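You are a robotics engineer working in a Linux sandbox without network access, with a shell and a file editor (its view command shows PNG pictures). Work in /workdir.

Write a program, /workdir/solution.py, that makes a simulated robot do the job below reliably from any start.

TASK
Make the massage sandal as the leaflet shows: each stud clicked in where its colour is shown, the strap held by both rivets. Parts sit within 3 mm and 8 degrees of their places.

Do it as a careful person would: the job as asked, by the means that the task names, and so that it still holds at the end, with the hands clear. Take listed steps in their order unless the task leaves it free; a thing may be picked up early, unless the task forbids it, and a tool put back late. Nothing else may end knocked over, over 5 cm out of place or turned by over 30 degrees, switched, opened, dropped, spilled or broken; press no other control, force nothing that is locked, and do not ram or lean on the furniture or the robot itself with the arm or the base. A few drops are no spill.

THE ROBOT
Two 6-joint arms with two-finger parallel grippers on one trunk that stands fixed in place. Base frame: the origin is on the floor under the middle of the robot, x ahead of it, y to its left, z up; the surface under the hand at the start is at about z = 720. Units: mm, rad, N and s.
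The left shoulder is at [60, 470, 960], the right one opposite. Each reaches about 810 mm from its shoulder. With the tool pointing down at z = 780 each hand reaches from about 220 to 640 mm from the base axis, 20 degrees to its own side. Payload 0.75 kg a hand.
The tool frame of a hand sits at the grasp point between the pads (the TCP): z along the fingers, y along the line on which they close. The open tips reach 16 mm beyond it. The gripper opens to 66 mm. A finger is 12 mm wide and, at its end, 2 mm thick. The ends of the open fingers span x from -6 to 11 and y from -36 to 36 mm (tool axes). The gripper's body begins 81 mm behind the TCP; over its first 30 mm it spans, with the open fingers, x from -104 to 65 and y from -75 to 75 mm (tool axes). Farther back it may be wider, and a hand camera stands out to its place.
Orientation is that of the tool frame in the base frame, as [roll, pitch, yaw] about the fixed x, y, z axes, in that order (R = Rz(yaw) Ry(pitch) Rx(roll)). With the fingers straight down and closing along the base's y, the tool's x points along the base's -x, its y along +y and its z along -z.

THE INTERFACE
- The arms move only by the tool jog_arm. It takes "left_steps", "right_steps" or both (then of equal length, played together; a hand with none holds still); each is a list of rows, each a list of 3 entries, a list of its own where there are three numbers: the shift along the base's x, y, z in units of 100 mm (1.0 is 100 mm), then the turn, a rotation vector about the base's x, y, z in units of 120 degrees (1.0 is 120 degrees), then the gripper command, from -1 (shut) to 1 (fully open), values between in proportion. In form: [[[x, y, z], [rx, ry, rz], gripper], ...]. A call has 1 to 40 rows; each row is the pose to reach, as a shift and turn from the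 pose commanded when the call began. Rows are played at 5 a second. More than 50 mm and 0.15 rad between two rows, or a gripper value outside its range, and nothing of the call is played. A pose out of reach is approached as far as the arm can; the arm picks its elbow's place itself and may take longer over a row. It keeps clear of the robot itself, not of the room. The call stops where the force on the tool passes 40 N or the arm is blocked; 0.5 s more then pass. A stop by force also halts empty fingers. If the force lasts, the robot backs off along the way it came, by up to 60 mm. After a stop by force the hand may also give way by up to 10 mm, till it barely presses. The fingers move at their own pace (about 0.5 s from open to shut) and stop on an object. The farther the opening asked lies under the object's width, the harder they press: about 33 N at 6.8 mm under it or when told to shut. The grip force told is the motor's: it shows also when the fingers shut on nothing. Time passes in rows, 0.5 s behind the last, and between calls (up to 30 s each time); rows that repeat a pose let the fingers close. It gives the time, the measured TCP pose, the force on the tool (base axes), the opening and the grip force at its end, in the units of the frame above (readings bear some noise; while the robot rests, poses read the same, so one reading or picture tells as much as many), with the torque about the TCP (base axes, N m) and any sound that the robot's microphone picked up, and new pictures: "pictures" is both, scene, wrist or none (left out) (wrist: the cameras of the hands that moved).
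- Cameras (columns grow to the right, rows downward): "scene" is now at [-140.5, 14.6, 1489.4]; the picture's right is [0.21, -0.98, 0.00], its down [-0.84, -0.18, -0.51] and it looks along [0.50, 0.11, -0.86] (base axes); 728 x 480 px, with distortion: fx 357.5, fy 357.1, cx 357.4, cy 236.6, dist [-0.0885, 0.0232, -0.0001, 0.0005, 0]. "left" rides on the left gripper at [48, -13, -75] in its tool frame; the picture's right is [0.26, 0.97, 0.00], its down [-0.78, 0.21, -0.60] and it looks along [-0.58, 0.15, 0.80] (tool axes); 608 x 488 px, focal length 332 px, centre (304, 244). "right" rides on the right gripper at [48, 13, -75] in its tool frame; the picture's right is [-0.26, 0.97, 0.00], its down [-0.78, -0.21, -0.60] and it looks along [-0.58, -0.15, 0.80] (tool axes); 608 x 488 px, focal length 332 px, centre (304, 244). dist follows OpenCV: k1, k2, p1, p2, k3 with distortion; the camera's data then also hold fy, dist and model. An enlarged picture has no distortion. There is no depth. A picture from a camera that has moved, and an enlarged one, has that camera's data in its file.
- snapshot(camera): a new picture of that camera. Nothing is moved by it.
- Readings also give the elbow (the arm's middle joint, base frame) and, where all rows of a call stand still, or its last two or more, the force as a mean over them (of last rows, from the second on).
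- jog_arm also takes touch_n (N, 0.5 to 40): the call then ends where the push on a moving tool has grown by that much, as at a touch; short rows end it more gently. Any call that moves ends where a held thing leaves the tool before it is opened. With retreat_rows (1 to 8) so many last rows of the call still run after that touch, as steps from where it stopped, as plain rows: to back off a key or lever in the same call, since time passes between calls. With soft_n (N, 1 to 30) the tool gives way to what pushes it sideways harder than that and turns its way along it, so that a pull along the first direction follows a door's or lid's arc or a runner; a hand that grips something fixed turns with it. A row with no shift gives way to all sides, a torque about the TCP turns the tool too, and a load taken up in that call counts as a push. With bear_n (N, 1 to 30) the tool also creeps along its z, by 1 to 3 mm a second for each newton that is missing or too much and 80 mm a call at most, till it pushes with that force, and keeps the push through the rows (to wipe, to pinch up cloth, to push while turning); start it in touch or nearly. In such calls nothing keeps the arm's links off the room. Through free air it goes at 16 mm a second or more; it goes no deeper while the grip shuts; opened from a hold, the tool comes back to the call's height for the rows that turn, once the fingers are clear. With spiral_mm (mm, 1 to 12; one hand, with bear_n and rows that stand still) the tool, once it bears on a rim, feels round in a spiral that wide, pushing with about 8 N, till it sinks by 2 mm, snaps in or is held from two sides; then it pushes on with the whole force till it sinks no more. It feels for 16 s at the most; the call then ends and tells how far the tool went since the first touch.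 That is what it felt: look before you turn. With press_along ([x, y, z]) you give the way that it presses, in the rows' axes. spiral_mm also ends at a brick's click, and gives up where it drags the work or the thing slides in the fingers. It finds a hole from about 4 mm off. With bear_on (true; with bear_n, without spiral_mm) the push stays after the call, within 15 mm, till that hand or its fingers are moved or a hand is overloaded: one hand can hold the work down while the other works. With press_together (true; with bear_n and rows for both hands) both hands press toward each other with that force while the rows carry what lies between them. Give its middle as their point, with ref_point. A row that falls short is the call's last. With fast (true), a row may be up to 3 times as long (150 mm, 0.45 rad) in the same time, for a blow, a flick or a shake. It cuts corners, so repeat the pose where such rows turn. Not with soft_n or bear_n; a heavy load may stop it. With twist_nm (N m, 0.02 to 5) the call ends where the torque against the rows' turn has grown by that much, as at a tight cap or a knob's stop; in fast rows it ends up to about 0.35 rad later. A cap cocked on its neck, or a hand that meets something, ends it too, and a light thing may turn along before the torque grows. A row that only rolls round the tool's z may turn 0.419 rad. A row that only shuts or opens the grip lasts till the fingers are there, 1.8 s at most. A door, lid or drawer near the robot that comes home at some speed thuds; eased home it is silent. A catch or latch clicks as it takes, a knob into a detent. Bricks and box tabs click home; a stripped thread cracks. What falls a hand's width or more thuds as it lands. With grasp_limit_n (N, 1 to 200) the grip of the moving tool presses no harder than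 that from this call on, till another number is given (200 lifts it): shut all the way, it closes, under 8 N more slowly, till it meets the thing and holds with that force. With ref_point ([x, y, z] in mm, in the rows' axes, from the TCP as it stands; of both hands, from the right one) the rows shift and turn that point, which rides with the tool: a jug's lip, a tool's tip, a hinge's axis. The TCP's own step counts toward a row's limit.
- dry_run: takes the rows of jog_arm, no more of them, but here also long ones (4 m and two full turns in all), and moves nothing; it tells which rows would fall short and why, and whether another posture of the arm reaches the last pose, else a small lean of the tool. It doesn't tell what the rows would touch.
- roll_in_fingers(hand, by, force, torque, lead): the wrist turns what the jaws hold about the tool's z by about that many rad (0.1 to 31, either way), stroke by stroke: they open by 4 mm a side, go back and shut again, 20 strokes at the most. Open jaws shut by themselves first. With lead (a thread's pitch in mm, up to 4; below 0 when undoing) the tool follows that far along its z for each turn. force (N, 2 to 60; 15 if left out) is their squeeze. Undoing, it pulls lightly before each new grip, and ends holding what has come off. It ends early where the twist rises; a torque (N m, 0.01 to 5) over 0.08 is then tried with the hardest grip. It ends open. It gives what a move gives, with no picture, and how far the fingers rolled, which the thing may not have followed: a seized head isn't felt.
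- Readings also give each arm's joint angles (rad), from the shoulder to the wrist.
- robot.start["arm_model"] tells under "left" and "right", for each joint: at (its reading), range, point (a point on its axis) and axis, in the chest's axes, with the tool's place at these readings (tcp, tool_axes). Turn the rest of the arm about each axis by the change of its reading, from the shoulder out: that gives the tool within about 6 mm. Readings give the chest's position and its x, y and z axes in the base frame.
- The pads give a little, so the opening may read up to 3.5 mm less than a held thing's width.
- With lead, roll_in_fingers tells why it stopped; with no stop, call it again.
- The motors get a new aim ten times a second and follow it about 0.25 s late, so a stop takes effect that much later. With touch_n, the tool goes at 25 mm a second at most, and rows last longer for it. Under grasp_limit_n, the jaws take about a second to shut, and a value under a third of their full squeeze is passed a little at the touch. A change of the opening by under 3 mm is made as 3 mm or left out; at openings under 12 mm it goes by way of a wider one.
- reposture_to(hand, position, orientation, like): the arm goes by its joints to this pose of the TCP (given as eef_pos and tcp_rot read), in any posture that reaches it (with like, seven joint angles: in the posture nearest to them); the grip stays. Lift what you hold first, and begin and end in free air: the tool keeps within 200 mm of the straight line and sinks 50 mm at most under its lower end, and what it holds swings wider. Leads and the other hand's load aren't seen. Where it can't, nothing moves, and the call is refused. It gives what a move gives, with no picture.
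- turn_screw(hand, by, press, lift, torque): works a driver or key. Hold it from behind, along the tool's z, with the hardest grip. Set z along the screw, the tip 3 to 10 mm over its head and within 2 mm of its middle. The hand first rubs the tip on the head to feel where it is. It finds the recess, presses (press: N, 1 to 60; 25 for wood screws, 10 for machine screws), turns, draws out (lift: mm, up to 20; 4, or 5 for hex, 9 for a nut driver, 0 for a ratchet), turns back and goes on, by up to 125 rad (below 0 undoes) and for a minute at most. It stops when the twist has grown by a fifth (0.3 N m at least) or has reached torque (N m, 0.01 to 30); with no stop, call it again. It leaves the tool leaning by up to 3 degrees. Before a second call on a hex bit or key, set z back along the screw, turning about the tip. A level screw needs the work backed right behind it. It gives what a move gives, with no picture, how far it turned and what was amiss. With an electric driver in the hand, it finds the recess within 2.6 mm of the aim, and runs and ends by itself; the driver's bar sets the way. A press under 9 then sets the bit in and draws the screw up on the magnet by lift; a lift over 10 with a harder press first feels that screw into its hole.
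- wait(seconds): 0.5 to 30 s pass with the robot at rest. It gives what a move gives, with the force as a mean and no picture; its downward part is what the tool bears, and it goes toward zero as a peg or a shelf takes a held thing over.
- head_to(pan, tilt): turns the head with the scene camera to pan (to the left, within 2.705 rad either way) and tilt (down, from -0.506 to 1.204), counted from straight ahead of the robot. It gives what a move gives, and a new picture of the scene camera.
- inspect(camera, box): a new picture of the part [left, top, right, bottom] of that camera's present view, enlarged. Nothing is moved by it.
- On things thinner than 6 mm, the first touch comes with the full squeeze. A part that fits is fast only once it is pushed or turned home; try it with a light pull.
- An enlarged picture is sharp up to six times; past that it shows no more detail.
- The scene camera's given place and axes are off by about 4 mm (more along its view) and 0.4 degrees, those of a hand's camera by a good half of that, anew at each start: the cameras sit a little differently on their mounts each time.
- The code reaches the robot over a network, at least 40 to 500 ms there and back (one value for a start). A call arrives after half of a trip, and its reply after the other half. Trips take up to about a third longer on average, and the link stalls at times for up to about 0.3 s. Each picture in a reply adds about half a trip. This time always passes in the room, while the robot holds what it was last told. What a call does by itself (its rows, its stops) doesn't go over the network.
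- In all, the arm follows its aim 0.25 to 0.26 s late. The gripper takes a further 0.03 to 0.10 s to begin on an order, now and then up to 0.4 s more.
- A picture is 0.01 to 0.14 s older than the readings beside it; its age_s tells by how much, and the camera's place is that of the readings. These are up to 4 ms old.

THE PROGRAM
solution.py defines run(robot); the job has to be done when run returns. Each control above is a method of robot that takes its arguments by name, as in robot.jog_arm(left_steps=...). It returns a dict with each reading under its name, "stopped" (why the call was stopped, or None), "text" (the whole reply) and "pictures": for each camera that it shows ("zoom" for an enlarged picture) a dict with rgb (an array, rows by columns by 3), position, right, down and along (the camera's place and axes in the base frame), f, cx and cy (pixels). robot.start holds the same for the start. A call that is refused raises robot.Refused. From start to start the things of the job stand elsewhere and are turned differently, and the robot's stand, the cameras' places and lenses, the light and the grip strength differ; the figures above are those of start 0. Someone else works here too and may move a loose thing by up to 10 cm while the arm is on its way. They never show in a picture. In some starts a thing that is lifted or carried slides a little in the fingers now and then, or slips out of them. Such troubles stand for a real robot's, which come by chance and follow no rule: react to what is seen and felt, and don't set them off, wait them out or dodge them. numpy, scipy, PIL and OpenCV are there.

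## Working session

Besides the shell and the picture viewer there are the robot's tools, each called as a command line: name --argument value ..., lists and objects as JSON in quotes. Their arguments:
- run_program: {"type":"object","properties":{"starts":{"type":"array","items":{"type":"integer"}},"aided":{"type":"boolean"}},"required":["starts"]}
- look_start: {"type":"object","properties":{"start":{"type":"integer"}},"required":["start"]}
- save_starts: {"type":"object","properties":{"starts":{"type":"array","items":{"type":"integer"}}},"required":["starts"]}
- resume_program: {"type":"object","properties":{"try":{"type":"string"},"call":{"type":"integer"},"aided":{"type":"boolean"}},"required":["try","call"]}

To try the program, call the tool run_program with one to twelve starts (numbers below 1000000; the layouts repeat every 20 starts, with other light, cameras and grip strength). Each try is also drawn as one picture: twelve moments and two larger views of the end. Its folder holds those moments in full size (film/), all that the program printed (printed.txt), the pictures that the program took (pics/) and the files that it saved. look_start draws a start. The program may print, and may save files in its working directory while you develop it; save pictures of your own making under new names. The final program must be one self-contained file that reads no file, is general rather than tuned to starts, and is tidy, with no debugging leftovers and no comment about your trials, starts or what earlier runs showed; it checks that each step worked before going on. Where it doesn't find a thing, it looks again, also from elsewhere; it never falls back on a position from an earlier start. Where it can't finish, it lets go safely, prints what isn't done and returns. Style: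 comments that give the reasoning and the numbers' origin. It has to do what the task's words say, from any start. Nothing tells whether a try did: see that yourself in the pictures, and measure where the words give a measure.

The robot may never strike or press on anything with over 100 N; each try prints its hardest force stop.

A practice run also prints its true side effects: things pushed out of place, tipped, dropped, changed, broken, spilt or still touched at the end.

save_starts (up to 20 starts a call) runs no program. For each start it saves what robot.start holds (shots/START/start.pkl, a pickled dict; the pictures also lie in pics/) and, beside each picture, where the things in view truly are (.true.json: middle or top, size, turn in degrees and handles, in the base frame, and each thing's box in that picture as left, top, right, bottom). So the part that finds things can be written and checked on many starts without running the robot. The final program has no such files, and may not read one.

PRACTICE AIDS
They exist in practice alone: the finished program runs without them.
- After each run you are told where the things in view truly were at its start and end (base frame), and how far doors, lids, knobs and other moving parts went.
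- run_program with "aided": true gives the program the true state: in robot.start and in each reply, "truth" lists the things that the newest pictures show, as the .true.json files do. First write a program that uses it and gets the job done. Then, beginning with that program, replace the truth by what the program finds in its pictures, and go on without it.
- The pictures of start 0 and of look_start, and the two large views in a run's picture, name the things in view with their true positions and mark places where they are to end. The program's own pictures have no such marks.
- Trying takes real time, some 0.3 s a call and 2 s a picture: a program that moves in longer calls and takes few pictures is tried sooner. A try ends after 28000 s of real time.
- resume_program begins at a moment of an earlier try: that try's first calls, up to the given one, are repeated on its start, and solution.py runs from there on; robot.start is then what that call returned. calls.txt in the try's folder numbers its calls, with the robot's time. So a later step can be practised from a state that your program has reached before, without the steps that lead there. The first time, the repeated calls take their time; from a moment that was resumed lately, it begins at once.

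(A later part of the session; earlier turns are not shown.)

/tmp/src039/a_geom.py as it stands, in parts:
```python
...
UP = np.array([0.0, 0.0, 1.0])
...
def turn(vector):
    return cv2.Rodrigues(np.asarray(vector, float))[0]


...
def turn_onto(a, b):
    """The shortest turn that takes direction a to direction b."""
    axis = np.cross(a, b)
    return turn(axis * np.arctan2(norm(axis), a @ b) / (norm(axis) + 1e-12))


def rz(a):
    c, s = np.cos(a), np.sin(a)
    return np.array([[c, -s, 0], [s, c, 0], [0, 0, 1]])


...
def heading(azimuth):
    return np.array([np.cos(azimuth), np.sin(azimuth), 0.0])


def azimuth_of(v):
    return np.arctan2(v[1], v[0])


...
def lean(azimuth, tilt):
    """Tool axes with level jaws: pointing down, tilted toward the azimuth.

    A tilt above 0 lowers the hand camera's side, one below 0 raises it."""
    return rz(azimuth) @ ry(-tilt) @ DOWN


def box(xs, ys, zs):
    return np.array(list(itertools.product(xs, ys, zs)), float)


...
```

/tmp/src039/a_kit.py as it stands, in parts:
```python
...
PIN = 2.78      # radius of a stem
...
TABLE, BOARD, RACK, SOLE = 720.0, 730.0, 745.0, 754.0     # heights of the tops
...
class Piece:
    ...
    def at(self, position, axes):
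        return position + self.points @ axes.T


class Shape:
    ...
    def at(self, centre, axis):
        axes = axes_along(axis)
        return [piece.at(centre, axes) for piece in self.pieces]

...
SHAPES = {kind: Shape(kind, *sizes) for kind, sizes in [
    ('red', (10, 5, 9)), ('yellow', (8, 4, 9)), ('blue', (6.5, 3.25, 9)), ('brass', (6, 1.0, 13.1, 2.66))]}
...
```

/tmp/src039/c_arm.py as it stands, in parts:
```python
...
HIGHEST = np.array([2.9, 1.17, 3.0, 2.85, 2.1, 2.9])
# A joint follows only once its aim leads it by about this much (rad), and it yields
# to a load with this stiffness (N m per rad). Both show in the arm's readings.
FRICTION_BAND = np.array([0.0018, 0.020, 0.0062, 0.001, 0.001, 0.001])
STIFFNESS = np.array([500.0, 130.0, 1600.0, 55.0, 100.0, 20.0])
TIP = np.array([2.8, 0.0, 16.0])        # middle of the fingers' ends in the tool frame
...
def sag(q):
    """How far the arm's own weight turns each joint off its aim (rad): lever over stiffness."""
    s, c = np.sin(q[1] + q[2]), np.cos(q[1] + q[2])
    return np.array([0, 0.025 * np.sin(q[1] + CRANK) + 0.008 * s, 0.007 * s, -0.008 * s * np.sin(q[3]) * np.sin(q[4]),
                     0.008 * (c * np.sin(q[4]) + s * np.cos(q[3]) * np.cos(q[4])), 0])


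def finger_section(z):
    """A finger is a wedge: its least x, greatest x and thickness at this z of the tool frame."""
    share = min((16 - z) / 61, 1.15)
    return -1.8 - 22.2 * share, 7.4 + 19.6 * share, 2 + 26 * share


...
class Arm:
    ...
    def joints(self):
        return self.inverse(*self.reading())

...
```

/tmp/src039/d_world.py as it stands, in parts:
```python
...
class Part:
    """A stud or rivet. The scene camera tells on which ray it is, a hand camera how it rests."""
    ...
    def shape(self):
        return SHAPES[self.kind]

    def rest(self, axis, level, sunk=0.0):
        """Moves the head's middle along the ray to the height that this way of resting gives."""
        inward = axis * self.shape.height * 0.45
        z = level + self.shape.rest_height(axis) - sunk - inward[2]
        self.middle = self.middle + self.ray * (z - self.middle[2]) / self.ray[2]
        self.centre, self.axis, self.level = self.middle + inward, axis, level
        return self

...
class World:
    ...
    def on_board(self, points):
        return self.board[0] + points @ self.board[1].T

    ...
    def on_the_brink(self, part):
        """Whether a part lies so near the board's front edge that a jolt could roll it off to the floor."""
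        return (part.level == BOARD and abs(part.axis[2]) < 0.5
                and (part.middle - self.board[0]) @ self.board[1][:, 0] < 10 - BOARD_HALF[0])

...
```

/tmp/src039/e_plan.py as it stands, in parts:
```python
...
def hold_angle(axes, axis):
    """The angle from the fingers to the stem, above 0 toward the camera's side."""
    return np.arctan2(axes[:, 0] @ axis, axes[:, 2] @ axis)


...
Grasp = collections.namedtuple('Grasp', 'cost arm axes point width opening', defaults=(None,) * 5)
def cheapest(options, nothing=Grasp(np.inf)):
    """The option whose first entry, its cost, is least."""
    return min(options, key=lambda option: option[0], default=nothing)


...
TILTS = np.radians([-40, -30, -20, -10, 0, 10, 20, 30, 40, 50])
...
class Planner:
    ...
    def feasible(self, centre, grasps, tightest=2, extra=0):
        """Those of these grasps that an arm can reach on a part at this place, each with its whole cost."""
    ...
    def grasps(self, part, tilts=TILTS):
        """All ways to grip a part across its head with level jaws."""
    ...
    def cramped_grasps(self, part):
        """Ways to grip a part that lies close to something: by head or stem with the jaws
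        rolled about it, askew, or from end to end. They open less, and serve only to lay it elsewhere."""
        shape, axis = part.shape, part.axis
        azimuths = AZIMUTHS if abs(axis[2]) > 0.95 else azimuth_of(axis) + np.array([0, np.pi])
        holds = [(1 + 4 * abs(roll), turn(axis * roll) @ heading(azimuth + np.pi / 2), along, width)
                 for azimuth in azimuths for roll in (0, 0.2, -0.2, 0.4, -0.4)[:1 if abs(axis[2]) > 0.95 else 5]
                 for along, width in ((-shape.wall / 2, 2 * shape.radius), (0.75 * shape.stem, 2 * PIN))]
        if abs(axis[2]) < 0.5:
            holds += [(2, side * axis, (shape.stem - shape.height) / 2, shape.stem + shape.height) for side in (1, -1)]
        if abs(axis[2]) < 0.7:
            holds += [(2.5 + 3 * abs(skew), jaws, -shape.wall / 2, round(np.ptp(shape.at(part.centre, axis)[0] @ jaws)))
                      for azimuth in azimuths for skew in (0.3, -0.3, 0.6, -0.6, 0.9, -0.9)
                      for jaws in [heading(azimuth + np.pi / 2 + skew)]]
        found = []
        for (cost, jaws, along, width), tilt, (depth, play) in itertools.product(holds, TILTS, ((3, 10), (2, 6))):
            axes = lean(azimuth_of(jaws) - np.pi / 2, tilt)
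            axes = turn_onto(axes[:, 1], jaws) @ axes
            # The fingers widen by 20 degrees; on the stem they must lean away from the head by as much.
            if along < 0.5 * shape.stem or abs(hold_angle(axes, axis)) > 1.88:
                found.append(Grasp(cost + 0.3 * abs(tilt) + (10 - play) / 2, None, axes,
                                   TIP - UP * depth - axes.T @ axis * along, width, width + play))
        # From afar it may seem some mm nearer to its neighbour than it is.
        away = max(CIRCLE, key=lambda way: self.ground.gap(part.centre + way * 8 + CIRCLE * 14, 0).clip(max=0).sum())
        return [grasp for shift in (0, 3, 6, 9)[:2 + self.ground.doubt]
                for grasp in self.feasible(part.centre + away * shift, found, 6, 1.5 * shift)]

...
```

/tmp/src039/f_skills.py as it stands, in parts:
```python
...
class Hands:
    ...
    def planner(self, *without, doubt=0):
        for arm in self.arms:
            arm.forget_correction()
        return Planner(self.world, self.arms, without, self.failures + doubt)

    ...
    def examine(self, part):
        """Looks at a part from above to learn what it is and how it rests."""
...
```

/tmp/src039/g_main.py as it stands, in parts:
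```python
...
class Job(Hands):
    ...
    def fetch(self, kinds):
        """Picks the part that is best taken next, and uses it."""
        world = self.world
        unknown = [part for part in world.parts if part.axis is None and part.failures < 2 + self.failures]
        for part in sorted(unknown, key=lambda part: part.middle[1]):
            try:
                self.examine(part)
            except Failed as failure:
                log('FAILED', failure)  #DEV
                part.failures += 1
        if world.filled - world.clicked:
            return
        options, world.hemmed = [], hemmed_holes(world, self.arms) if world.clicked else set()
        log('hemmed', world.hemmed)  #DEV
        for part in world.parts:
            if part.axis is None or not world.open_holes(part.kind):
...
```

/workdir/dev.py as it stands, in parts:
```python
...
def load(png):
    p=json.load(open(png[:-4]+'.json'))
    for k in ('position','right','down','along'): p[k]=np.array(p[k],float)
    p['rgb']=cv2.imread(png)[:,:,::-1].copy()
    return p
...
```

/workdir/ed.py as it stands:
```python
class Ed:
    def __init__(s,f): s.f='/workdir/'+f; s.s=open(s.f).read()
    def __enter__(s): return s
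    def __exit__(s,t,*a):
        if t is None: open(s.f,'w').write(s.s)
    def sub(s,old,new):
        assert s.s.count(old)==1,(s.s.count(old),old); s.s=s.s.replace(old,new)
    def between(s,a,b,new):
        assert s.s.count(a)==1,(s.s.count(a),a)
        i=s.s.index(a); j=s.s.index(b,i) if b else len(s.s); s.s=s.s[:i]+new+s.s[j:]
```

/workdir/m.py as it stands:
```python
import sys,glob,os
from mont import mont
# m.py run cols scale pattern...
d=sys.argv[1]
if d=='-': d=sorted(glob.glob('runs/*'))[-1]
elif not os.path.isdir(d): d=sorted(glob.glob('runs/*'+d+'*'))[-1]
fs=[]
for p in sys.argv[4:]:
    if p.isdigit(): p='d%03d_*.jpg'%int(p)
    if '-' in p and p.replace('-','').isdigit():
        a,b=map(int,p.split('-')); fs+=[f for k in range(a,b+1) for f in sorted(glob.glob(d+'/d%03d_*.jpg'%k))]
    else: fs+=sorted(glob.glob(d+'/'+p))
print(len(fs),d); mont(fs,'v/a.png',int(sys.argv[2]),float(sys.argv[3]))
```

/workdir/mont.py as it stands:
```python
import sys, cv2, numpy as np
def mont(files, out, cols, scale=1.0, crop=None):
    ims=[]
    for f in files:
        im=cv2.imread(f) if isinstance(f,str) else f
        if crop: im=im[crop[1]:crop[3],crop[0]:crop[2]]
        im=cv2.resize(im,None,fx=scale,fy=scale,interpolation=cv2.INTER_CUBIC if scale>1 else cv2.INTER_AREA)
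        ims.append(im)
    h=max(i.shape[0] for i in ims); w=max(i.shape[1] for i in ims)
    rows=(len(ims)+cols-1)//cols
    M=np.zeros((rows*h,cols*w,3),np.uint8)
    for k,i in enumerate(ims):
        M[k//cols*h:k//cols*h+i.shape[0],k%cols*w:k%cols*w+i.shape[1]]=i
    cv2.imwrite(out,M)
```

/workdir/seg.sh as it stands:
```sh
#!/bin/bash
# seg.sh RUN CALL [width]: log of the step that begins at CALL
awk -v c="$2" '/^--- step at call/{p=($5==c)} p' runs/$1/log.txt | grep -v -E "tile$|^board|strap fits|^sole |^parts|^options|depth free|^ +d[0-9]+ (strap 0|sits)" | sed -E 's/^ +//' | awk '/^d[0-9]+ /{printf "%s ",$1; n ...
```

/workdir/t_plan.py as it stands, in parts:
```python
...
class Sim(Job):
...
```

View /workdir/v/a.png

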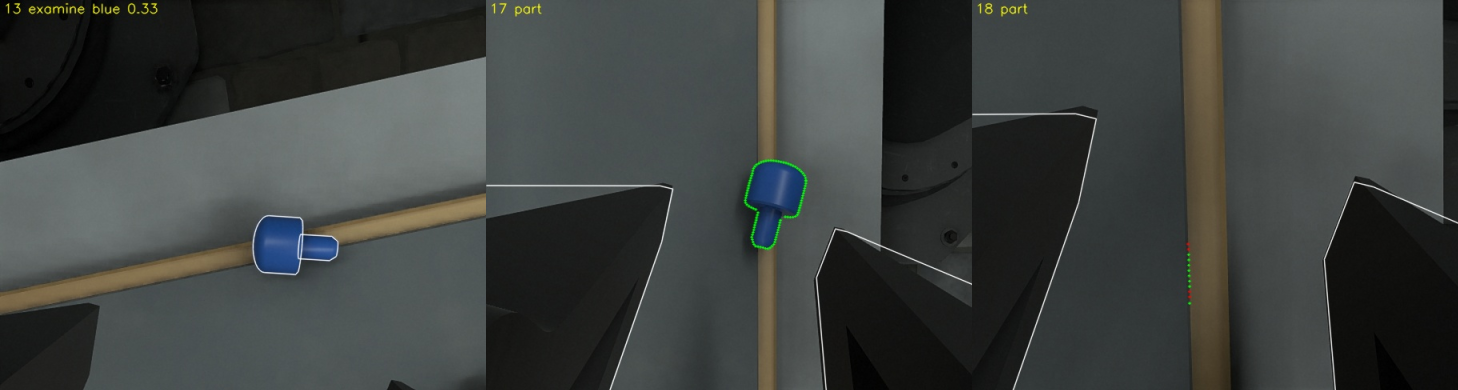

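```bash
cd /workdir; cat > t_band.py <<'E'
import json,glob,numpy as np,sys
B=np.array([0.0018, 0.020, 0.0062, 0.001, 0.001, 0.001])
allr=[]
for d in sorted(glob.glob('runs/039_*')+glob.glob('runs/037_*')):
    rows=[json.loads(l) for l in open(d+'/joints.txt')]
    out=[]
    for arm in ('left','right'):
        s=''
        for j in (0,1,2):
            v=[]
            for name,call,pace,n,start,asked,aimd,moved,lead,F,T,q in rows:
                if name==arm and n==1 and abs(asked[j])>0.004 and abs(lead[j])>0.95*B[j] and lead[j]*asked[j]<0 and abs(F[2])<8:
                    b=(aimd[j]-moved[j])*np.sign(asked[j])/2; v.append(b)
                    if j==1: allr.append((hash((d,arm)),b,*start,np.sign(asked[j]),abs(asked[j])))
            s+='  %4.1f±%3.1f(%2d)'%(np.median(v)*1e3,np.std(v)*1e3,len(v)) if v else '       -       '
        out.append(s)
    print(d[5:],' |'.join(out))
A=np.array(allr); g=A[:,0]; y=A[:,1]*1e3
lev=np.sin(A[:,3]+.197)*0.025+0.008*np.sin(A[:,3]+A[:,4])
X=np.c_[lev*1e3,A[:,8],A[:,9]*1e3]
yc=y.copy(); Xc=X.copy()
for k in set(g): m=g==k; yc[m]-=y[m].mean(); Xc[m]-=X[m].mean(0)
c=np.linalg.lstsq(Xc,yc,rcond=None)[0]; print('total',y.mean(),y.std(),'within',yc.std(),'coef',c,'res',(yc-Xc@c).std(), 'lever',lev.mean(),lev.std())
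E
python3 t_band.py; grep -n -B3 -A1 thud runs/036_start34/log.txt | cut -c1-200 | head; grep -n "shut\]" runs/037_start34/log.txt runs/039_start54/log.txt | grep -E ":[0-9]{2}:" | cut -c1-150
```

```text
037_start34    1.1±0.5( 8)  15.6±3.7( 6)   5.0±2.1(12) |   2.3±1.7( 8)  21.2±1.9( 9)   3.8±1.9(21)
037_start40    2.0±0.6(15)  19.4±2.6(19)   4.6±2.5(34) |   0.7±0.5( 3)  24.6±0.0( 1)   5.1±2.0( 8)
037_start41    1.6±1.1( 9)  21.7±3.8(12)   6.1±2.9(15) |   1.4±1.0( 6)  17.3±1.5( 6)   1.8±2.5(14)
037_start42    2.5±1.2(10)  18.9±2.3(14)   5.9±2.0(16) |   2.8±0.9( 8)  18.7±2.8(14)   4.3±1.4(23)
037_start43    1.5±0.5( 4)  22.8±2.5( 7)   7.9±2.8( 5) |   1.8±1.3(17)  20.0±2.4(26)   5.1±2.7(32)
037_start44    1.1±0.9( 4)  21.3±2.9(11)   3.6±2.7(23) |   1.4±0.7(12)  18.1±3.6(30)   4.9±2.4(35)
037_start45    2.1±0.2( 4)  21.0±1.0( 2)   4.9±1.6( 9) |   1.4±0.5(11)  18.8±2.1(28)   3.9±2.5(39)
037_start46    1.9±0.8( 7)  19.7±2.0( 7)   5.2±1.9(12) |   1.7±2.0(10)  20.0±1.2(11)   5.2±3.1(25)
037_start49    1.0±0.0( 1)  19.9±2.5( 7)   4.9±2.0(18) |   1.7±1.2(16)  19.4±2.6(30)   4.7±2.1(32)
037_start50    1.7±0.6(10)  18.6±1.3(17)   5.4±1.8(24) |   1.2±0.5( 2)  20.8±1.6( 2)   4.9±1.8( 7)
039_start34    1.1±1.0(18)  16.0±3.1(17)   6.7±1.7(21) |   2.7±0.4( 2)  19.2±0.0( 1)   3.9±1.4( 7)
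039_start43    1.3±0.0( 1)  22.8±2.4( 8)   3.7±1.8(16) |   1.5±1.2(12)  19.7±2.6(23)   5.6±2.1(31)
039_start47    1.9±0.2( 2)  22.1±1.8( 7)   4.0±1.3(10) |   1.3±1.3(19)  17.8±2.7(16)   4.7±2.1(28)
039_start48    1.8±0.8(13)  21.7±1.3(13)   4.7±2.8(25) |   2.2±2.5( 6)  17.9±1.0( 7)   5.1±1.7(10)
039_start51    2.4±0.8( 7)  19.1±0.3( 2)   5.6±1.6( 6) |   2.3±0.8( 7)  19.7±1.2( 6)   5.6±2.5(29)
039_start52    1.1±1.3(10)  19.4±1.5(11)   4.9±3.1(11) |   1.2±1.0( 6)  18.1±2.6(10)   5.2±2.6(26)
039_start53    1.0±1.0( 4)  13.9±4.4( 2)   4.2±4.3( 3) |   2.3±1.0(12)  16.6±2.0(18)   5.8±1.9(29)
039_start54    0.8±0.7( 9)  20.9±3.4( 7)   7.1±2.0(10) |   1.9±0.4( 6)  20.0±1.3( 8)   5.0±1.1(14)
039_start55    2.3±0.0( 1)  20.9±1.7( 9)   4.5±1.6(17) |   0.9±0.8( 8)  19.7±2.5( 7)   5.6±2.2(14)
039_start56    2.1±0.8( 7)  22.1±1.6( 8)   5.7±2.0(13) |   1.3±0.9(15)  16.6±2.9(30)   5.2±1.9(35)
039_start57    1.8±0.6( 9)  19.6±2.4( 9)   4.2±1.7(24) |   2.4±0.7( 6)  18.6±2.3( 8)   4.0±2.2(16)
039_start58    1.9±1.0(11)  19.8±3.0(21)   4.0±4.7(35) |   1.5±1.0(14)  18.3±1.8(13)   3.8±2.6(22)
total 19.317375 2.9371937456966664 within 2.498230038974235 coef [ 0.43579842 -0.2166189   0.00204273] res 2.0488889772081187 lever 0.025766463003403444 0.0037745798385207326
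74-      ease [1.33, -0.57, 0.5] [0.6, 0.0, -6.3, 4.0, 5.6, -4.1] [-3.9, 3.2, 0.3]
75-    grip miss [0.98, 1.15, 0.18] False
76-  [shut] 93.3 [468.4, 212.5, 766.0] F [-4.8, 3.8, 1.1] w 14.6  
77:    HEARD ['heard: thud, thud']
78-    depth free-kept 0.88 moved 2.23 0.09
runs/037_start34/log.txt:77:  [shut] 95.7 [273.7, 245.9, 746.1] F [0.8, -0.3, 1.5] w 11.5  
runs/039_start54/log.txt:78:  [shut] 97.4 [272.1, 242.0, 745.7] F [1.8, 0.7, 1.8] w 11.5  
```

```bash
cd /workdir; cat > t_band2.py <<'E'
import json,glob,numpy as np,sys
sg=lambda q:np.sin(q[1]+.197)*0.025+0.008*np.sin(q[1]+q[2])
R=[]
for d in sorted(glob.glob('runs/039_*')+glob.glob('runs/037_*')):
    rows=[json.loads(l) for l in open(d+'/joints.txt')]
    for arm in ('left','right'):
        r=[x for x in rows if x[0]==arm]
        for a,b in zip(r,r[1:]):
            name,call,pace,n,start,asked,aimd,moved,lead,F,T,q=a
            l1=b[8][1]; s=np.array(start); e=s+moved
            if abs(lead[1])>.0199 and abs(l1)>.0199 and abs(F[2])<8 and np.allclose(e,b[4],atol=2e-3) and abs(asked[1])>.004:
                R.append((moved[1]-asked[1], np.sign(l1)-np.sign(lead[1]), np.sign(l1)*(sg(e)-.0258)-np.sign(lead[1])*(sg(s)-.0258), sg(e)-sg(s), n))
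R=np.array(R)
for nm,m in (('short',R[:,4]<4),('long',R[:,4]>=4),('all',R[:,4]>0)):
    A=R[m]; c=np.linalg.lstsq(A[:,1:4],A[:,0],rcond=None)[0]; print(nm,len(A),c.round(4),A[:,0].std().round(4),(A[:,0]-A[:,1:4]@c).std().round(4))
E
python3 t_band2.py; grep -n FRICTION_BAND src/*.py | cut -c1-170; ./seg.sh 039_start58 1018 150 | head -40
```

```text
short 4433 [ 0.0007 -0.3883  0.1129] 0.0044 0.0039
long 2057 [ 0.0007 -0.3079 -0.1849] 0.0058 0.0047
all 6490 [ 0.0008 -0.3538 -0.2328] 0.0049 0.0042
src/c_arm.py:13:FRICTION_BAND = np.array([0.0018, 0.020, 0.0062, 0.001, 0.001, 0.001])
src/c_arm.py:173:            self.lead = np.clip(sag(self.joints()), -FRICTION_BAND, FRICTION_BAND)
src/c_arm.py:211:            moved = np.abs(q - last) > np.minimum(0.2 * FRICTION_BAND, 0.0015)
src/c_arm.py:212:            lead, last = np.where(moved, np.sign(q - last) * FRICTION_BAND, lead), np.where(moved, q, last)
src/c_arm.py:222:        stuck = np.clip(aims[-1] + sag(end) - end, -FRICTION_BAND, FRICTION_BAND)
src/c_arm.py:308:        self.lead[1] = FRICTION_BAND[1]
--- step at call 1018 t 1804.0 cpu 176.47
hemmed set()
PICK right brass [397.1, -153.6, 736.0] [-0.88, -0.47, -0.0] tool [-0.06, -0.34, -0.94] angle 70.0 width 13 23
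arrived right [1.37, 0.68, -0.6] [-0.24, -0.04, 0.08]
d382 part [5.4, -2.2, 5.2] [-0.9, -0.43, -0.01] [57.0, 51.0] [56.0, 50.0]
miss [0.69, 1.26, -0.87] [-0.2, 1.0, 2.3]
d383 part [-0.09, 0.57, -0.45] [-0.9, -0.42, -0.11] [57.0, 46.0] [47.0, 42.0]
ease [2.1, 1.5, 4.7] [0.3, 9.9, -0.0, 1.9, -3.3, 0.1] [-6.0, -5.8, 7.6]
ease [2.6, 2.0, 7.9] [0.3, 16.7, -0.0, 1.7, -4.8, 0.5] [-5.4, -3.7, 15.5]
d384 part [0.26, 0.41, -0.16] [-0.9, -0.42, -0.09] [57.0, 51.0] [50.0, 50.0]
grip miss [-0.7, 1.9, 7.9] True
ease [-0.1, 0.6, 4.4] [-0.2, 8.6, 0.0, -1.5, -6.1, 1.6] [-1.0, 0.1, 18.3]
d385 part [-0.02, 0.02, -0.31] [-0.9, -0.42, -0.11] [57.0, 50.0] [47.0, 48.0]
grip miss [-2.2, -0.2, 7.5] True
d386 part [-0.06, -0.04, -0.49] [-0.9, -0.42, -0.1] [57.0, 50.0] [44.0, 49.0]
grip miss [-1.9, -0.0, 7.8] True
FAILED the fingers do not get round a brass part
```

```bash
cd /workdir; ./seg.sh 039_start58 1094 150 | head -12;  ./seg.sh 039_start58 1042 150 | head -12; grep -E "^board" runs/039_start58/log.txt | tail -2; python3 m.py runs/039_start58 3 0.8 382 383 384
```

```text
--- step at call 1094 t 1938.4 cpu 185.73
arrived right [-0.45, 1.74, 0.86] [-0.17, 0.25, -0.28]
kinds [('yellow', 3.58), ('brass', 0.48)] brass
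d407 examine brass 0.48 [395.2, -155.1, 736.0] [-0.95, -0.31, 0.0] 730.0 seen-off [1.2, -4.9, 1.9] ([391.0, -152.0, 736.0], -73.0, 90)
hemmed set()
PICK right brass [395.2, -155.1, 736.0] [-0.95, -0.31, 0.0] tool [0.11, -0.32, -0.94] angle -72.22 width 22.1 32.1
arrived right [1.67, -1.5, -0.22] [-0.02, 0.08, -0.03]
d408 part [2.5, -1.8, 4.1] [-0.95, -0.32, -0.01] [58.0, 48.0] [51.0, 38.0]
miss [0.83, 0.29, 0.66] [1.5, 1.2, 1.8]
d409 part [-0.04, 0.99, -0.64] [-0.95, -0.33, -0.01] [57.0, 48.0] [51.0, 48.0]
ease [1.9, 3.5, 6.7] [-0.7, 15.3, -0.0, -4.8, -0.8, 2.9] [-8.2, -5.6, 15.6]
d410 part [0.36, 0.57, 0.14] [-0.95, -0.33, -0.01] [57.0, 47.0] [52.0, 45.0]
--- step at call 1042 t 1844.0 cpu 179.25
arrived right [-1.1, 0.5, 1.46] [0.26, 0.17, 0.32]
kinds [('yellow', 3.52), ('brass', 0.46)] brass
d390 examine brass 0.46 [397.5, -154.0, 736.0] [-0.9, -0.44, 0.0] 730.0 seen-off [3.5, -4.3, 1.8] ([395.0, -151.0, 736.0], -65.0, 90)
hemmed set()
PICK right brass [397.5, -154.0, 736.0] [-0.9, -0.44, 0.0] tool [0.17, -0.35, -0.92] angle -90.0 width 12 18
arrived right [2.1, -1.62, -0.24] [-0.03, 0.11, 0.17]
d391 part [5.4, -0.6, 5.6] [-0.9, -0.44, -0.03] [59.0, 42.0] [59.0, 42.0]
miss [1.05, 0.38, 1.24] [1.3, 1.0, 1.8]
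d392 part [0.01, 0.67, -1.08] [-0.9, -0.43, -0.01] [52.0, 38.0] [52.0, 38.0]
ease [0.55, 1.32, 2.37] [0.6, 7.3, -0.0, 4.5, 0.9, -2.0] [-2.7, -3.2, 5.1]
ease [0.6, 1.8, 5.5] [-0.2, 12.4, -0.0, -2.5, -5.8, 3.5] [-6.2, -5.1, 10.4]
board 12 [413.2, 32.5, 0.0] 0.94 [2.6, -0.0, -3.6] 0.42
board 12 [414.9, 32.0, 0.0] 0.96 [3.3, 0.0, -4.7] 0.41
3 runs/039_start58
```

View /workdir/v/a.png

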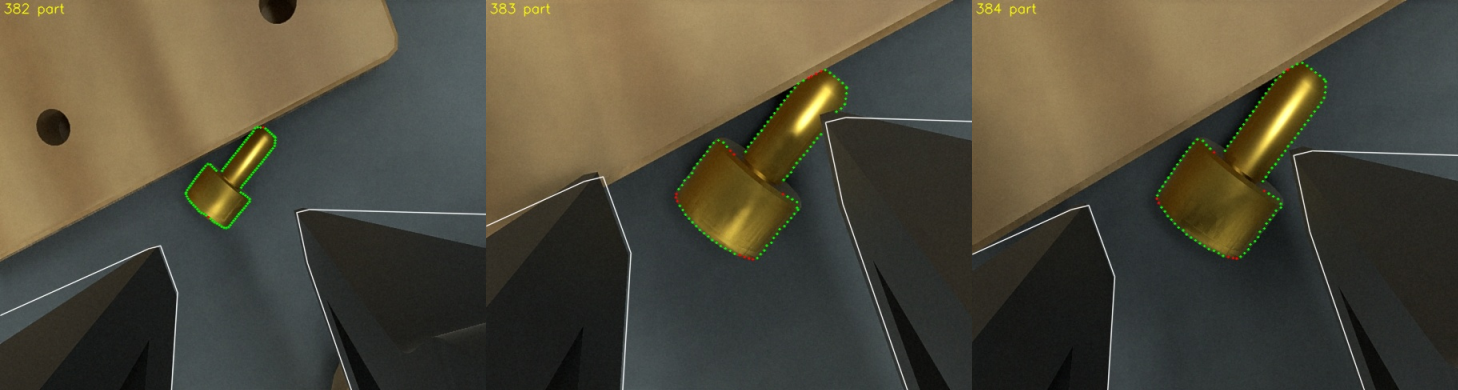

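```bash
cd /workdir; cat > /tmp/p1.py <<'E'
from ed import Ed
with Ed('src/e_plan.py') as e:
    e.between("        holds = [(1 + 4 * abs(roll), turn(axis * roll)", "        # From afar it may seem", """        head, points = -axis * shape.wall / 2, np.concatenate(shape.at(np.zeros(3), axis))
        holds = [(1 + 4 * abs(roll), turn(axis * roll) @ heading(azimuth + np.pi / 2), middle, width)
                 for azimuth in azimuths for roll in (0, 0.2, -0.2, 0.4, -0.4)[:1 if abs(axis[2]) > 0.95 else 5]
                 for middle, width in ((head, 2 * shape.radius), (axis * 0.75 * shape.stem, 2 * PIN))]
        # From end to end the pads touch its two outermost points, which may be 2.5 mm off their middle.
        for side, skew in itertools.product((1, -1), (0, 0.2, -0.2, 0.4, -0.4)) if abs(axis[2]) < 0.5 else ():
            jaws = side * rz(skew) @ axis
            along = points @ jaws
            middle = (points[along < along.min() + 0.1].mean(0) + points[along > along.max() - 0.1].mean(0)) / 2
            holds += [(2 + 3 * abs(skew) + 0.5 * abs(off), jaws, middle + np.cross(UP, jaws) * off, round(np.ptp(along)))
                      for off in (0, 2.5, -2.5)]
        if abs(axis[2]) < 0.7:
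            holds += [(2.5 + 3 * abs(skew), jaws, head, round(np.ptp(shape.at(part.centre, axis)[0] @ jaws)))
                      for azimuth in azimuths for skew in (0.3, -0.3, 0.6, -0.6, 0.9, -0.9)
                      for jaws in [heading(azimuth + np.pi / 2 + skew)]]
        found = []
        for (cost, jaws, middle, width), tilt, (depth, play) in itertools.product(holds, TILTS, ((3, 10), (2, 6))):
            axes = lean(azimuth_of(jaws) - np.pi / 2, tilt)
            axes = turn_onto(axes[:, 1], jaws) @ axes
            # The fingers widen by 20 degrees; on the stem they must lean away from the head by as much.
            if width > 2 * PIN or abs(hold_angle(axes, axis)) > 1.88:
                found.append(Grasp(cost + 0.3 * abs(tilt) + (10 - play) / 2, None, axes,
                                   TIP - UP * depth - axes.T @ middle, width, width + play))
""")
E
PYTHONPATH=. python3 /tmp/p1.py; cat > t_wall.py <<'E'
from t_plan import *
s=Sim(18); w=s.world; w.strap=None; w.sole=np.array([330,100.,SOLE]),rz(1.5)
wall=w.on_board(np.array([0,-192.,0]))[1]; gap=float(sys.argv[1])
for kind in sys.argv[2:]:
    sh=SHAPES[kind]; out=[]; t=time.time()
    for th in range(-90,91,10):
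        ax=heading(np.radians(th)); lo=np.concatenate(sh.at(np.zeros(3),ax))[:,1].min()
        c=np.array([410,wall-lo+gap,BOARD+sh.radius]); p=Part(kind,c-ax*sh.height*.45,-UP,BOARD).rest(ax,BOARD); w.parts=[p]
        pl=s.planner(p); g=cheapest(list(pl.grasps(p))+pl.cramped_grasps(p))
        if g.cost==np.inf: out.append('%d:none'%th); continue
        P=p.centre-g.axes@g.point; pts=np.concatenate([box((l,h),sd*(g.opening/2+np.array([0,k])),(z,)) for sd in (1,-1) for z in np.arange(16,-20,-.5) for l,h,k in [finger_section(z)]])@g.axes.T+P
        clear=(pts[pts[:,2]<RACK,1]-wall).min(initial=9)
        out.append('%d:%s%.0f/%.0f(%.1f)'%(th,'S' if g.width<6 else 'E' if abs(g.axes[:,1]@ax)>.9 else 'H',np.degrees(np.arcsin(min(1,abs(g.axes[:,1]@ax)))),g.cost,clear))
    print(kind,' '.join(out),'%.0fs'%(time.time()-t))
E
python3 t_wall.py 0.3 brass blue & python3 t_wall.py 0.3 yellow red; wait
```

```text
brass -90:H0/0(8.4) -80:H0/0(7.0) -70:H0/1(6.6) -60:H0/1(7.6) -50:H0/3(4.2) -40:H52/6(6.7) -30:H52/11(1.3) -20:E67/15(-1.5) -10:E79/14(-0.7) 0:E90/8(3.5) 10:E79/5(6.1) 20:E67/5(6.1) 30:E67/5(6.7) 40:S0/6(6.4) 50:S0/5(7.0) 60:S0/3(7.6) 70:S0/3(9.0) 80:S0/2(9.0) 90:S0/2(9.0) 6s
blue -90:H0/0(6.2) -80:H0/2(4.7) -70:H0/2(6.9) -60:H34/5(6.0) -50:H34/7(4.3) -40:H52/8(4.2) -30:E67/13(1.1) -20:E67/11(1.5) -10:E79/9(3.2) 0:E90/8(4.3) 10:E79/6(4.8) 20:E67/5(6.1) 30:E67/7(6.0) 40:S0/8(6.4) 50:S0/5(3.9) 60:S0/3(7.4) 70:S0/2(8.6) 80:S0/2(9.0) 90:S0/2(9.0) 6s
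yellow -90:H0/0(6.5) -80:H0/2(4.5) -70:H0/2(6.4) -60:H34/6(4.3) -50:H34/7(4.2) -40:H52/8(4.2) -30:H52/12(1.2) -20:E79/11(2.1) -10:E79/6(4.5) 0:E90/5(4.2) 10:E79/4(6.4) 20:E67/5(6.7) 30:E67/5(5.7) 40:S0/6(6.6) 50:S0/4(6.6) 60:S0/3(7.5) 70:S0/2(9.0) 80:S0/2(9.0) 90:S0/2(9.0) 6s
red -90:H0/0(5.8) -80:H0/2(4.3) -70:H17/3(6.2) -60:H34/6(3.9) -50:H34/7(4.1) -40:H52/8(4.3) -30:E67/11(1.4) -20:E67/7(4.1) -10:E79/4(6.2) 0:E90/3(6.5) 10:E79/3(6.1) 20:E67/3(5.9) 30:E67/3(6.1) 40:S0/3(5.5) 50:S0/3(7.4) 60:S0/3(9.0) 70:S0/2(9.0) 80:S0/2(9.0) 90:S0/2(9.0) 6s
```

```bash
cd /workdir; cat > /tmp/p1.py <<'E'
from ed import Ed
with Ed('src/e_plan.py') as e:
    e.sub("which may be 2.5 mm off their middle","which may be 4 mm off their middle")
    e.sub("for off in (0, 2.5, -2.5)]","for off in (0, 2, -2, 4, -4)]")
    e.sub("""(0, 3, 6, 9)[:2 + self.ground.doubt]
                for grasp in self.feasible(part.centre + away * shift, found, 6, 1.5 * shift)]""",
"""(0, 1.5, 3, 5, 8)[:3 + self.ground.doubt]
                for grasp in self.feasible(part.centre + away * shift, found, 6, 2.5 * shift)]""")
with Ed('src/c_arm.py') as e:
    e.sub("""# A joint follows only once its aim leads it by about this much (rad), and it yields
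# to a load with this stiffness (N m per rad). Both show in the arm's readings.
FRICTION_BAND = np.array([0.0018, 0.020, 0.0062, 0.001, 0.001, 0.001])
""","""# A joint yields to a load with this stiffness (N m per rad). This, its sag and its
# friction show in how the readings differ from the command.
""")
    e.sub("""def finger_section(z):""",'''def friction_band(q):
    """By how much a joint's aim has to lead before it follows (rad). The shoulder's grows with its load."""
    return np.array([0.0018, 0.010 + 0.36 * sag(q)[1], 0.0058, 0.001, 0.001, 0.001])


def finger_section(z):''')
    e.sub("""            self.lead = np.clip(sag(self.joints()), -FRICTION_BAND, FRICTION_BAND)
""","""            band = friction_band(self.joints())
            self.lead = np.clip(sag(self.joints()), -band, band)
""")
    e.sub("""            moved = np.abs(q - last) > np.minimum(0.2 * FRICTION_BAND, 0.0015)
            lead, last = np.where(moved, np.sign(q - last) * FRICTION_BAND, lead), np.where(moved, q, last)
""","""            moved = np.abs(q - last) > np.minimum(0.2 * friction_band(q), 0.0015)
            lead, last = np.where(moved, np.sign(q - last) * friction_band(q), lead), np.where(moved, q, last)
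""")
    e.sub("- end, -FRICTION_BAND, FRICTION_BAND)","- end, -friction_band(end), friction_band(end))")
    e.sub("self.lead[1] = FRICTION_BAND[1]","self.lead[1] = friction_band(self.joints())[1]")
    e.sub("0.010 + 0.36 * sag(q)[1]","0.010 + 0.36 * abs(sag(q)[1])")
with Ed('src/d_world.py') as e:
    e.sub('''        """Whether a part lies so near the board's front edge that a jolt could roll it off to the floor."""
        return (part.level == BOARD and abs(part.axis[2]) < 0.5
''','''        """Whether a part lies so near the board's front edge that it could roll off to the floor at any time."""
        return (part.level == BOARD and (part.axis is None or abs(part.axis[2]) < 0.5)
''')
with Ed('src/g_main.py') as e:
    e.sub("""        for part in sorted(unknown, key=lambda part: part.middle[1]):
            try:
                self.examine(part)
""","""        for part in sorted(unknown, key=lambda part: (not world.on_the_brink(part), part.middle[1])):
            try:
                self.examine(part)
                if world.on_the_brink(part) and not self.failures:      # the others can wait
                    break
""")
E
PYTHONPATH=. python3 /tmp/p1.py; python3 t_wall.py 0.3 brass blue & python3 t_wall.py 1.3 brass; wait; ./rs.sh 039_start58 1018 3
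```

```text
brass -90:H0/0(9.0) -80:H0/0(8.0) -70:H0/0(6.3) -60:H0/1(8.6) -50:H0/3(5.2) -40:H52/5(6.5) -30:H52/9(4.2) -20:E67/11(2.6) -10:E79/11(1.8) 0:E90/6(4.3) 10:E79/4(6.5) 20:E67/4(6.0) 30:E67/5(7.3) 40:S0/5(3.6) 50:S0/5(8.0) 60:S0/3(8.6) 70:S0/3(9.0) 80:S0/2(9.0) 90:S0/2(9.0) 13s
brass -90:H0/0(8.4) -80:H0/0(7.0) -70:H0/1(6.6) -60:H0/1(7.6) -50:H0/3(4.2) -40:H52/6(6.7) -30:H52/11(2.5) -20:E67/14(2.1) -10:E79/11(2.4) 0:E90/6(5.0) 10:E79/5(6.2) 20:E67/5(6.8) 30:E67/5(6.3) 40:E67/6(6.2) 50:S0/5(7.0) 60:S0/3(7.6) 70:S0/3(9.0) 80:S0/2(9.0) 90:S0/2(9.0) 13s
blue -90:H0/0(6.2) -80:H0/2(4.7) -70:H0/2(6.9) -60:H34/5(6.0) -50:H34/7(4.3) -40:H52/8(4.2) -30:E67/12(1.9) -20:E79/11(1.9) -10:E79/7(4.6) 0:E90/6(4.3) 10:E79/5(6.3) 20:E67/5(6.5) 30:E67/6(6.8) 40:E67/7(3.8) 50:S0/5(3.9) 60:S0/3(7.4) 70:S0/2(8.6) 80:S0/2(9.0) 90:S0/2(9.0) 13s
runs/039_start58
```

resume_program --try "039_start58" --call 1018 --aided true

```text
start 58: the program ran to its end; ended at 1949 s after 74 calls; force stops 0; side effects: none; picture: runs/040_start58/film.png
truly, at the start (base frame, mm): wooden sandal sole middle [530.0, 36.0, 742.0], turned -91.0 degrees; black sandal strap middle [294.0, -21.0, 758.0], turned 97.0 degrees; large red massage stud middle [444.0, 193.0, 741.0], turned -129.0 degrees; medium yellow massage stud middle [315.0, 297.0, 738.0], turned -99.0 degrees; small blue massage stud middle [424.0, -175.0, 746.0], turned -90.0 degrees; large red massage stud middle [552.0, -172.0, 741.0], turned 127.0 degrees; medium yellow massage stud middle [505.0, 249.0, 738.0], turned 14.0 degrees; small blue massage stud middle [311.0, 198.0, 736.0], turned -93.0 degrees; large red massage stud middle [475.0, 326.0, 741.0], turned -134.0 degrees; medium yellow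 massage stud middle [424.0, -225.0, 746.0], turned -90.0 degrees; small blue massage stud middle [420.0, 295.0, 746.0], turned -90.0 degrees; brass rivet middle [394.0, -150.0, 736.0], turned -63.0 degrees; brass rivet middle [328.0, -200.0, 736.0], turned 27.0 degrees; grey work board middle [412.0, 35.0, 732.0], turned -90.0 degrees
truly, at the end (base frame, mm): wooden sandal sole middle [330.0, 19.0, 742.0], turned -76.0 degrees; black sandal strap middle [335.0, -5.0, 780.0], turned -77.0 degrees; large red massage stud middle [373.0, -56.0, 756.0], turned 136.0 degrees; medium yellow massage stud middle [329.0, 99.0, 756.0], turned 60.0 degrees; small blue massage stud middle [327.0, 20.0, 755.0], turned -88.0 degrees; large red massage stud middle [336.0, 64.0, 756.0], turned 154.0 degrees; medium yellow massage stud middle [332.0, -64.0, 756.0], turned 92.0 degrees; small blue massage stud middle [293.0, 90.0, 755.0], turned -120.0 degrees; medium yellow massage stud middle [300.0, 54.0, 756.0], turned -27.0 degrees; large red massage stud middle [304.0, 126.0, 756.0], turned 88.0 degrees; medium yellow massage stud middle [337.0, -18.0, 756.0], turned 165.0 degrees; small blue massage stud middle [363.0, -90.0, 755.0], turned 136.0 degrees; brass rivet middle [365.0, 32.0, 756.0], turned 118.0 degrees; brass rivet middle [290.0, 13.0, 756.0], turned 59.0 degrees
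Done: ten studs and both rivets have clicked in.
```

```bash
cd /workdir; grep -E "PICK|shut|squeeze|grip miss|FAILED|HEARD|SET|options|step at" runs/040_start58/log.txt | cut -c1-200; for c in 774 798 825; do ./seg.sh 039_start58 $c 150 | grep -E "step at|strap|sits|FAILED|\[(stroke|bear|felt|shut)|tips" | cut -c1-190; done; ./seg.sh 039_start55 93 150 | grep -E "step at|strap|FAILED|\[(stroke|bear|felt|shut)|tips" | cut -c1-190
```

```text
--- step at call 1018 t 1804.0 cpu 1.41
options [('br', 24.2)]
PICK right brass [397.1, -153.6, 736.0] [-0.88, -0.47, -0.0] tool [0.01, -0.17, -0.98] angle 80.0 width 23 33
    grip miss [0.38, -0.22, -0.68] False
      squeeze 3 22.1
      squeeze 10 21.8
      squeeze 200 21.1
  [shut] 1838.9 [395.0, -146.9, 747.4] F [-2.9, -2.8, 1.1] w 21.1  
--- step at call 1043 t 1856.3 cpu 5.78
options [('br', 1.9)]
PICK left brass [466.0, -45.6, 736.0] [0.02, -1.0, 0.0] tool [0.01, -0.64, -0.77] angle 50.0 width 12 25
    grip miss [-0.64, 1.55, -0.58] False
      squeeze 3 11.7
      squeeze 10 11.2
      squeeze 200 10.7
  [shut] 1907.0 [468.1, -27.4, 743.3] F [-2.8, 2.9, 3.4] w 10.7  
    HEARD ['heard: snap']
SET brass 10 True attempt 0 ([365.0, 32.0, 756.0], 118.0, 0)
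--- step at call 1086 t 1939.7 cpu 8.1
--- step at call 774 t 1328.0 cpu 101.02
d291 strap [452.2, 527.1, 752.1] [-0.78, 0.42, -0.51] ([453.0, 530.0, 753.0], -1.0, 0)
d295 strap 32.93 [7.4, 2.6, 0.2] [-0.1, -3.3, 0.6]
d296 strap 31.39 [-0.94, 0.3, 0.36] [0.02, -0.08, -0.01]
d297 strap 28.47 [-1.08, 0.14, 0.68] [0.06, 0.03, -0.01]
[shut] 1355.0 [464.8, 528.5, 781.1] F [1.9, -0.3, 4.1] w 49.9  
d298 strap 27.16 [1.06, 0.32, 0.65] [0.06, -0.02, 0.09]
d300 strap -4.11 [6.0, -6.1, 12.3] [-13.6, -4.8, 6.5]
FAILED the strap is not where it was
--- step at call 798 t 1368.9 cpu 105.48
d309 strap 6.61 [8.3, 3.5, 3.5] [-10.5, 3.3, -0.5]
tips [[3.4, 6.2, 13.4], [3.0, 6.1, 11.4], [4.6, 6.7, 27.4], [4.2, 6.6, 25.4]]
d311 strap 6.77 [1.95, 0.99, -0.39] [-3.9, 1.2, 0.7]
tips [[1.5, 1.0, 4.5], [2.1, 1.2, 3.9], [2.0, -0.5, 9.0], [2.6, -0.3, 8.4]]
[stroke [1.3 0.8 3.9 3.5]] 1422.4 [333.9, -22.9, 813.1] F [7.3, -2.5, 10.4] w 49.0  
[bear [1.  0.6 4.  3.6]] 1424.5 [333.7, -22.6, 813.1] F [9.0, -7.1, 7.3] w 48.8  
[felt [-5.  -5.7 -0.9 -1.6]] 1430.2 [338.9, -21.2, 807.7] F [-0.4, 1.0, -0.1] w 48.6 stopped in row 5 (left hand): it sank and bears again, or is held
d313 strap 2.07 [0.5, -0.3, -4.3] [-15.6, -2.0, 1.6]
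FAILED the strap is not where it was
--- step at call 825 t 1433.1 cpu 128.31
strap [211.1, -31.2, 841.6] [59.1, 59.3, -48.3] ([378.0, 612.0, 848.0], -42.0, 43)
d320 strap -2.38 [3.0, 2.0, -2.4] [-13.1, 4.1, -0.7]
FAILED the strap is not where it was
--- step at call 93 t 166.2 cpu 8.3
d35 strap [315.0, -83.7, 762.1] [0.3, 0.8, -109.0] ([321.0, -84.0, 763.0], -109.0, 0)
tow? ('strap',) [(1.7, 'left', 5), (1.9, 'right', 5)]
d39 strap -15.39 [-8.0, -31.0, 2.2] [-5.6, -4.5, 177.7]
FAILED the strap is not where it was
```

```bash
cd /workdir; python3 m.py runs/039_start58 3 0.8 298 300 309 311 313 320; sed -n '/^def match_stitches/,/^def [a-z_]*(/p' src/b_vision.py; grep -A12 "step at call 825" runs/039_start58/log.txt | cut -c1-170; ./seg.sh 039_start58 $(grep -A400 "step at call 825" runs/039_start58/log.txt | grep "step at" | sed -n 2p | cut -d' ' -f5) 150 | grep -E "step at|strap|sits|FAILED|\[(stroke|bear|felt|shut|stood)|tips|LAY" | cut -c1-190
```

```text
6 runs/039_start58
def match_stitches(view, pose, spread, hidden):
    """The strap's pose from a rough one, and by how much the stitches found outweigh those missed.

    It first lays the seams over the stitches. A fit that is some stitches off along
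    the seams looks nearly as good, so these are all tried."""
    spread, pivot = np.asarray(spread, float), pose[0] + pose[1] @ STRAP_MIDDLE
    scale, covers = view.scale(pivot), [Hull(view, points) for points in hidden]
    spots, marks = find_stitches(view, scale), STITCHES.reshape(-1, 3)
    along = np.gradient(STITCHES, axis=1).reshape(-1, 3)
    if len(spots) < 8:
        return pose, 0

    def project(x, points=marks):
        position, axes = shifted(pose, pivot, x)
        return view.project(position + points @ axes.T)

    def distances(x):
        """From each spot to each stitch that should show, in mm; and these stitches' numbers."""
        pixels = project(x)
        clear = facing(view, shifted(pose, pivot, x)) & view.inside(pixels, 4)
        for cover in covers:
            clear &= cover.outside(pixels) > 2 * scale
        return norm(spots[:, None] - pixels[clear]) / scale, np.flatnonzero(clear)

    def fit(x, reach, slide=None):
        d, numbers = distances(x)
        near = d.min(1, initial=np.inf) < reach
        if near.sum() < 8:
            return x
        found, numbers = spots[near], numbers[d.argmin(1)[near]]
        if slide is None:
            across = (project(x, marks + along) - project(x))[numbers, ::-1] * [1, -1]
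            across /= norm(across)[:, None] * reach * scale / 4
            return solve(lambda x: ((project(x)[numbers] - found) * across).sum(1), x, spread, 4)[0]
        numbers = numbers // 40 * 40 + np.clip(numbers % 40 + slide, 0, 39)
        return solve(lambda x: (project(x)[numbers] - found).ravel() / (0.12 * scale), x, spread, 6)[0]

    def score(x):
        misses = distances(x)[0].min(0)
        return (1.5 * np.exp(-0.5 * (misses / 0.3) ** 2) - 0.5).sum()

    # Every pair of a spot and a stitch votes for a shift of the picture.
    votes = (spots[:, None] - project(np.zeros(6))[distances(np.zeros(6))[1]]).reshape(-1, 2) / scale
    reach = int(3.5 * spread[:3].max())
    tally = np.histogram2d(*votes.T, 2 * reach + 1, [(-reach - 0.5, reach + 0.5)] * 2)[0]
    shift = np.array(np.unravel_index(cv2.GaussianBlur(tally, (0, 0), 1.5).argmax(), tally.shape)) - reach
    x = np.r_[view.axes[:, :2] @ shift @ pose[1], 0, 0, 0]
    for reach in (6, 4, 2.5, 2):
        x = fit(x, reach)
    x = max((fit(fit(fit(x, 2, slide), 1.2, 0), 0.7, 0) for slide in range(-4, 5)), key=score)
    view.traced = {**getattr(view, 'traced', {}), 1: (project(x)[distances(x)[1]], distances(x)[0].min(0) < 0.4)}  #DEV
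    return shifted(pose, pivot, x), score(x)
--- step at call 825 t 1433.1 cpu 128.31
board 12 [416.3, 31.7, 0.0] 0.93 [4.0, 0.2, -5.6] 0.41
sole 16 16 [332.7, 14.3, 754.0] [-0.5, -0.4, -75.9] ([330.0, 19.0, 742.0], -76.0, 0)
    d314 sits 0.11 6.8
   strap fits [(-0.91, 31, 47, 89), (-1.05, -16, 36, -47), (-1.3, 24, 2, -100)]
   strap fits [(0.19, 67, 60, -57), (0.16, 103, 66, -47), (0.09, -149, 18, 81), (0.05, -79, 48, 63)]
    d315 strap 0.20
strap [211.1, -31.2, 841.6] [59.1, 59.3, -48.3] ([378.0, 612.0, 848.0], -42.0, 43)
    d316 tile
    d317 tile
    d318 tile
parts [('br', 400, -151, 736), ('br', 332, -205, 736)] filled {0, 1, 2, 3, 4, 5, 6, 7, 8, 9}
    arrived left [1.09, -1.48, 0.14] [-0.19, -0.22, 0.09]
--- step at call 844 t 1470.7 cpu 135.63
LAY strap 6.99 [517.5, -15.9, 737.0] [0.44, 0.53, -0.72] [0.0, 0.0, 1.0]
[stood] 1516.7 [485.4, -40.4, 794.4] F [-4.9, 7.1, 5.6] w 47.4  
```

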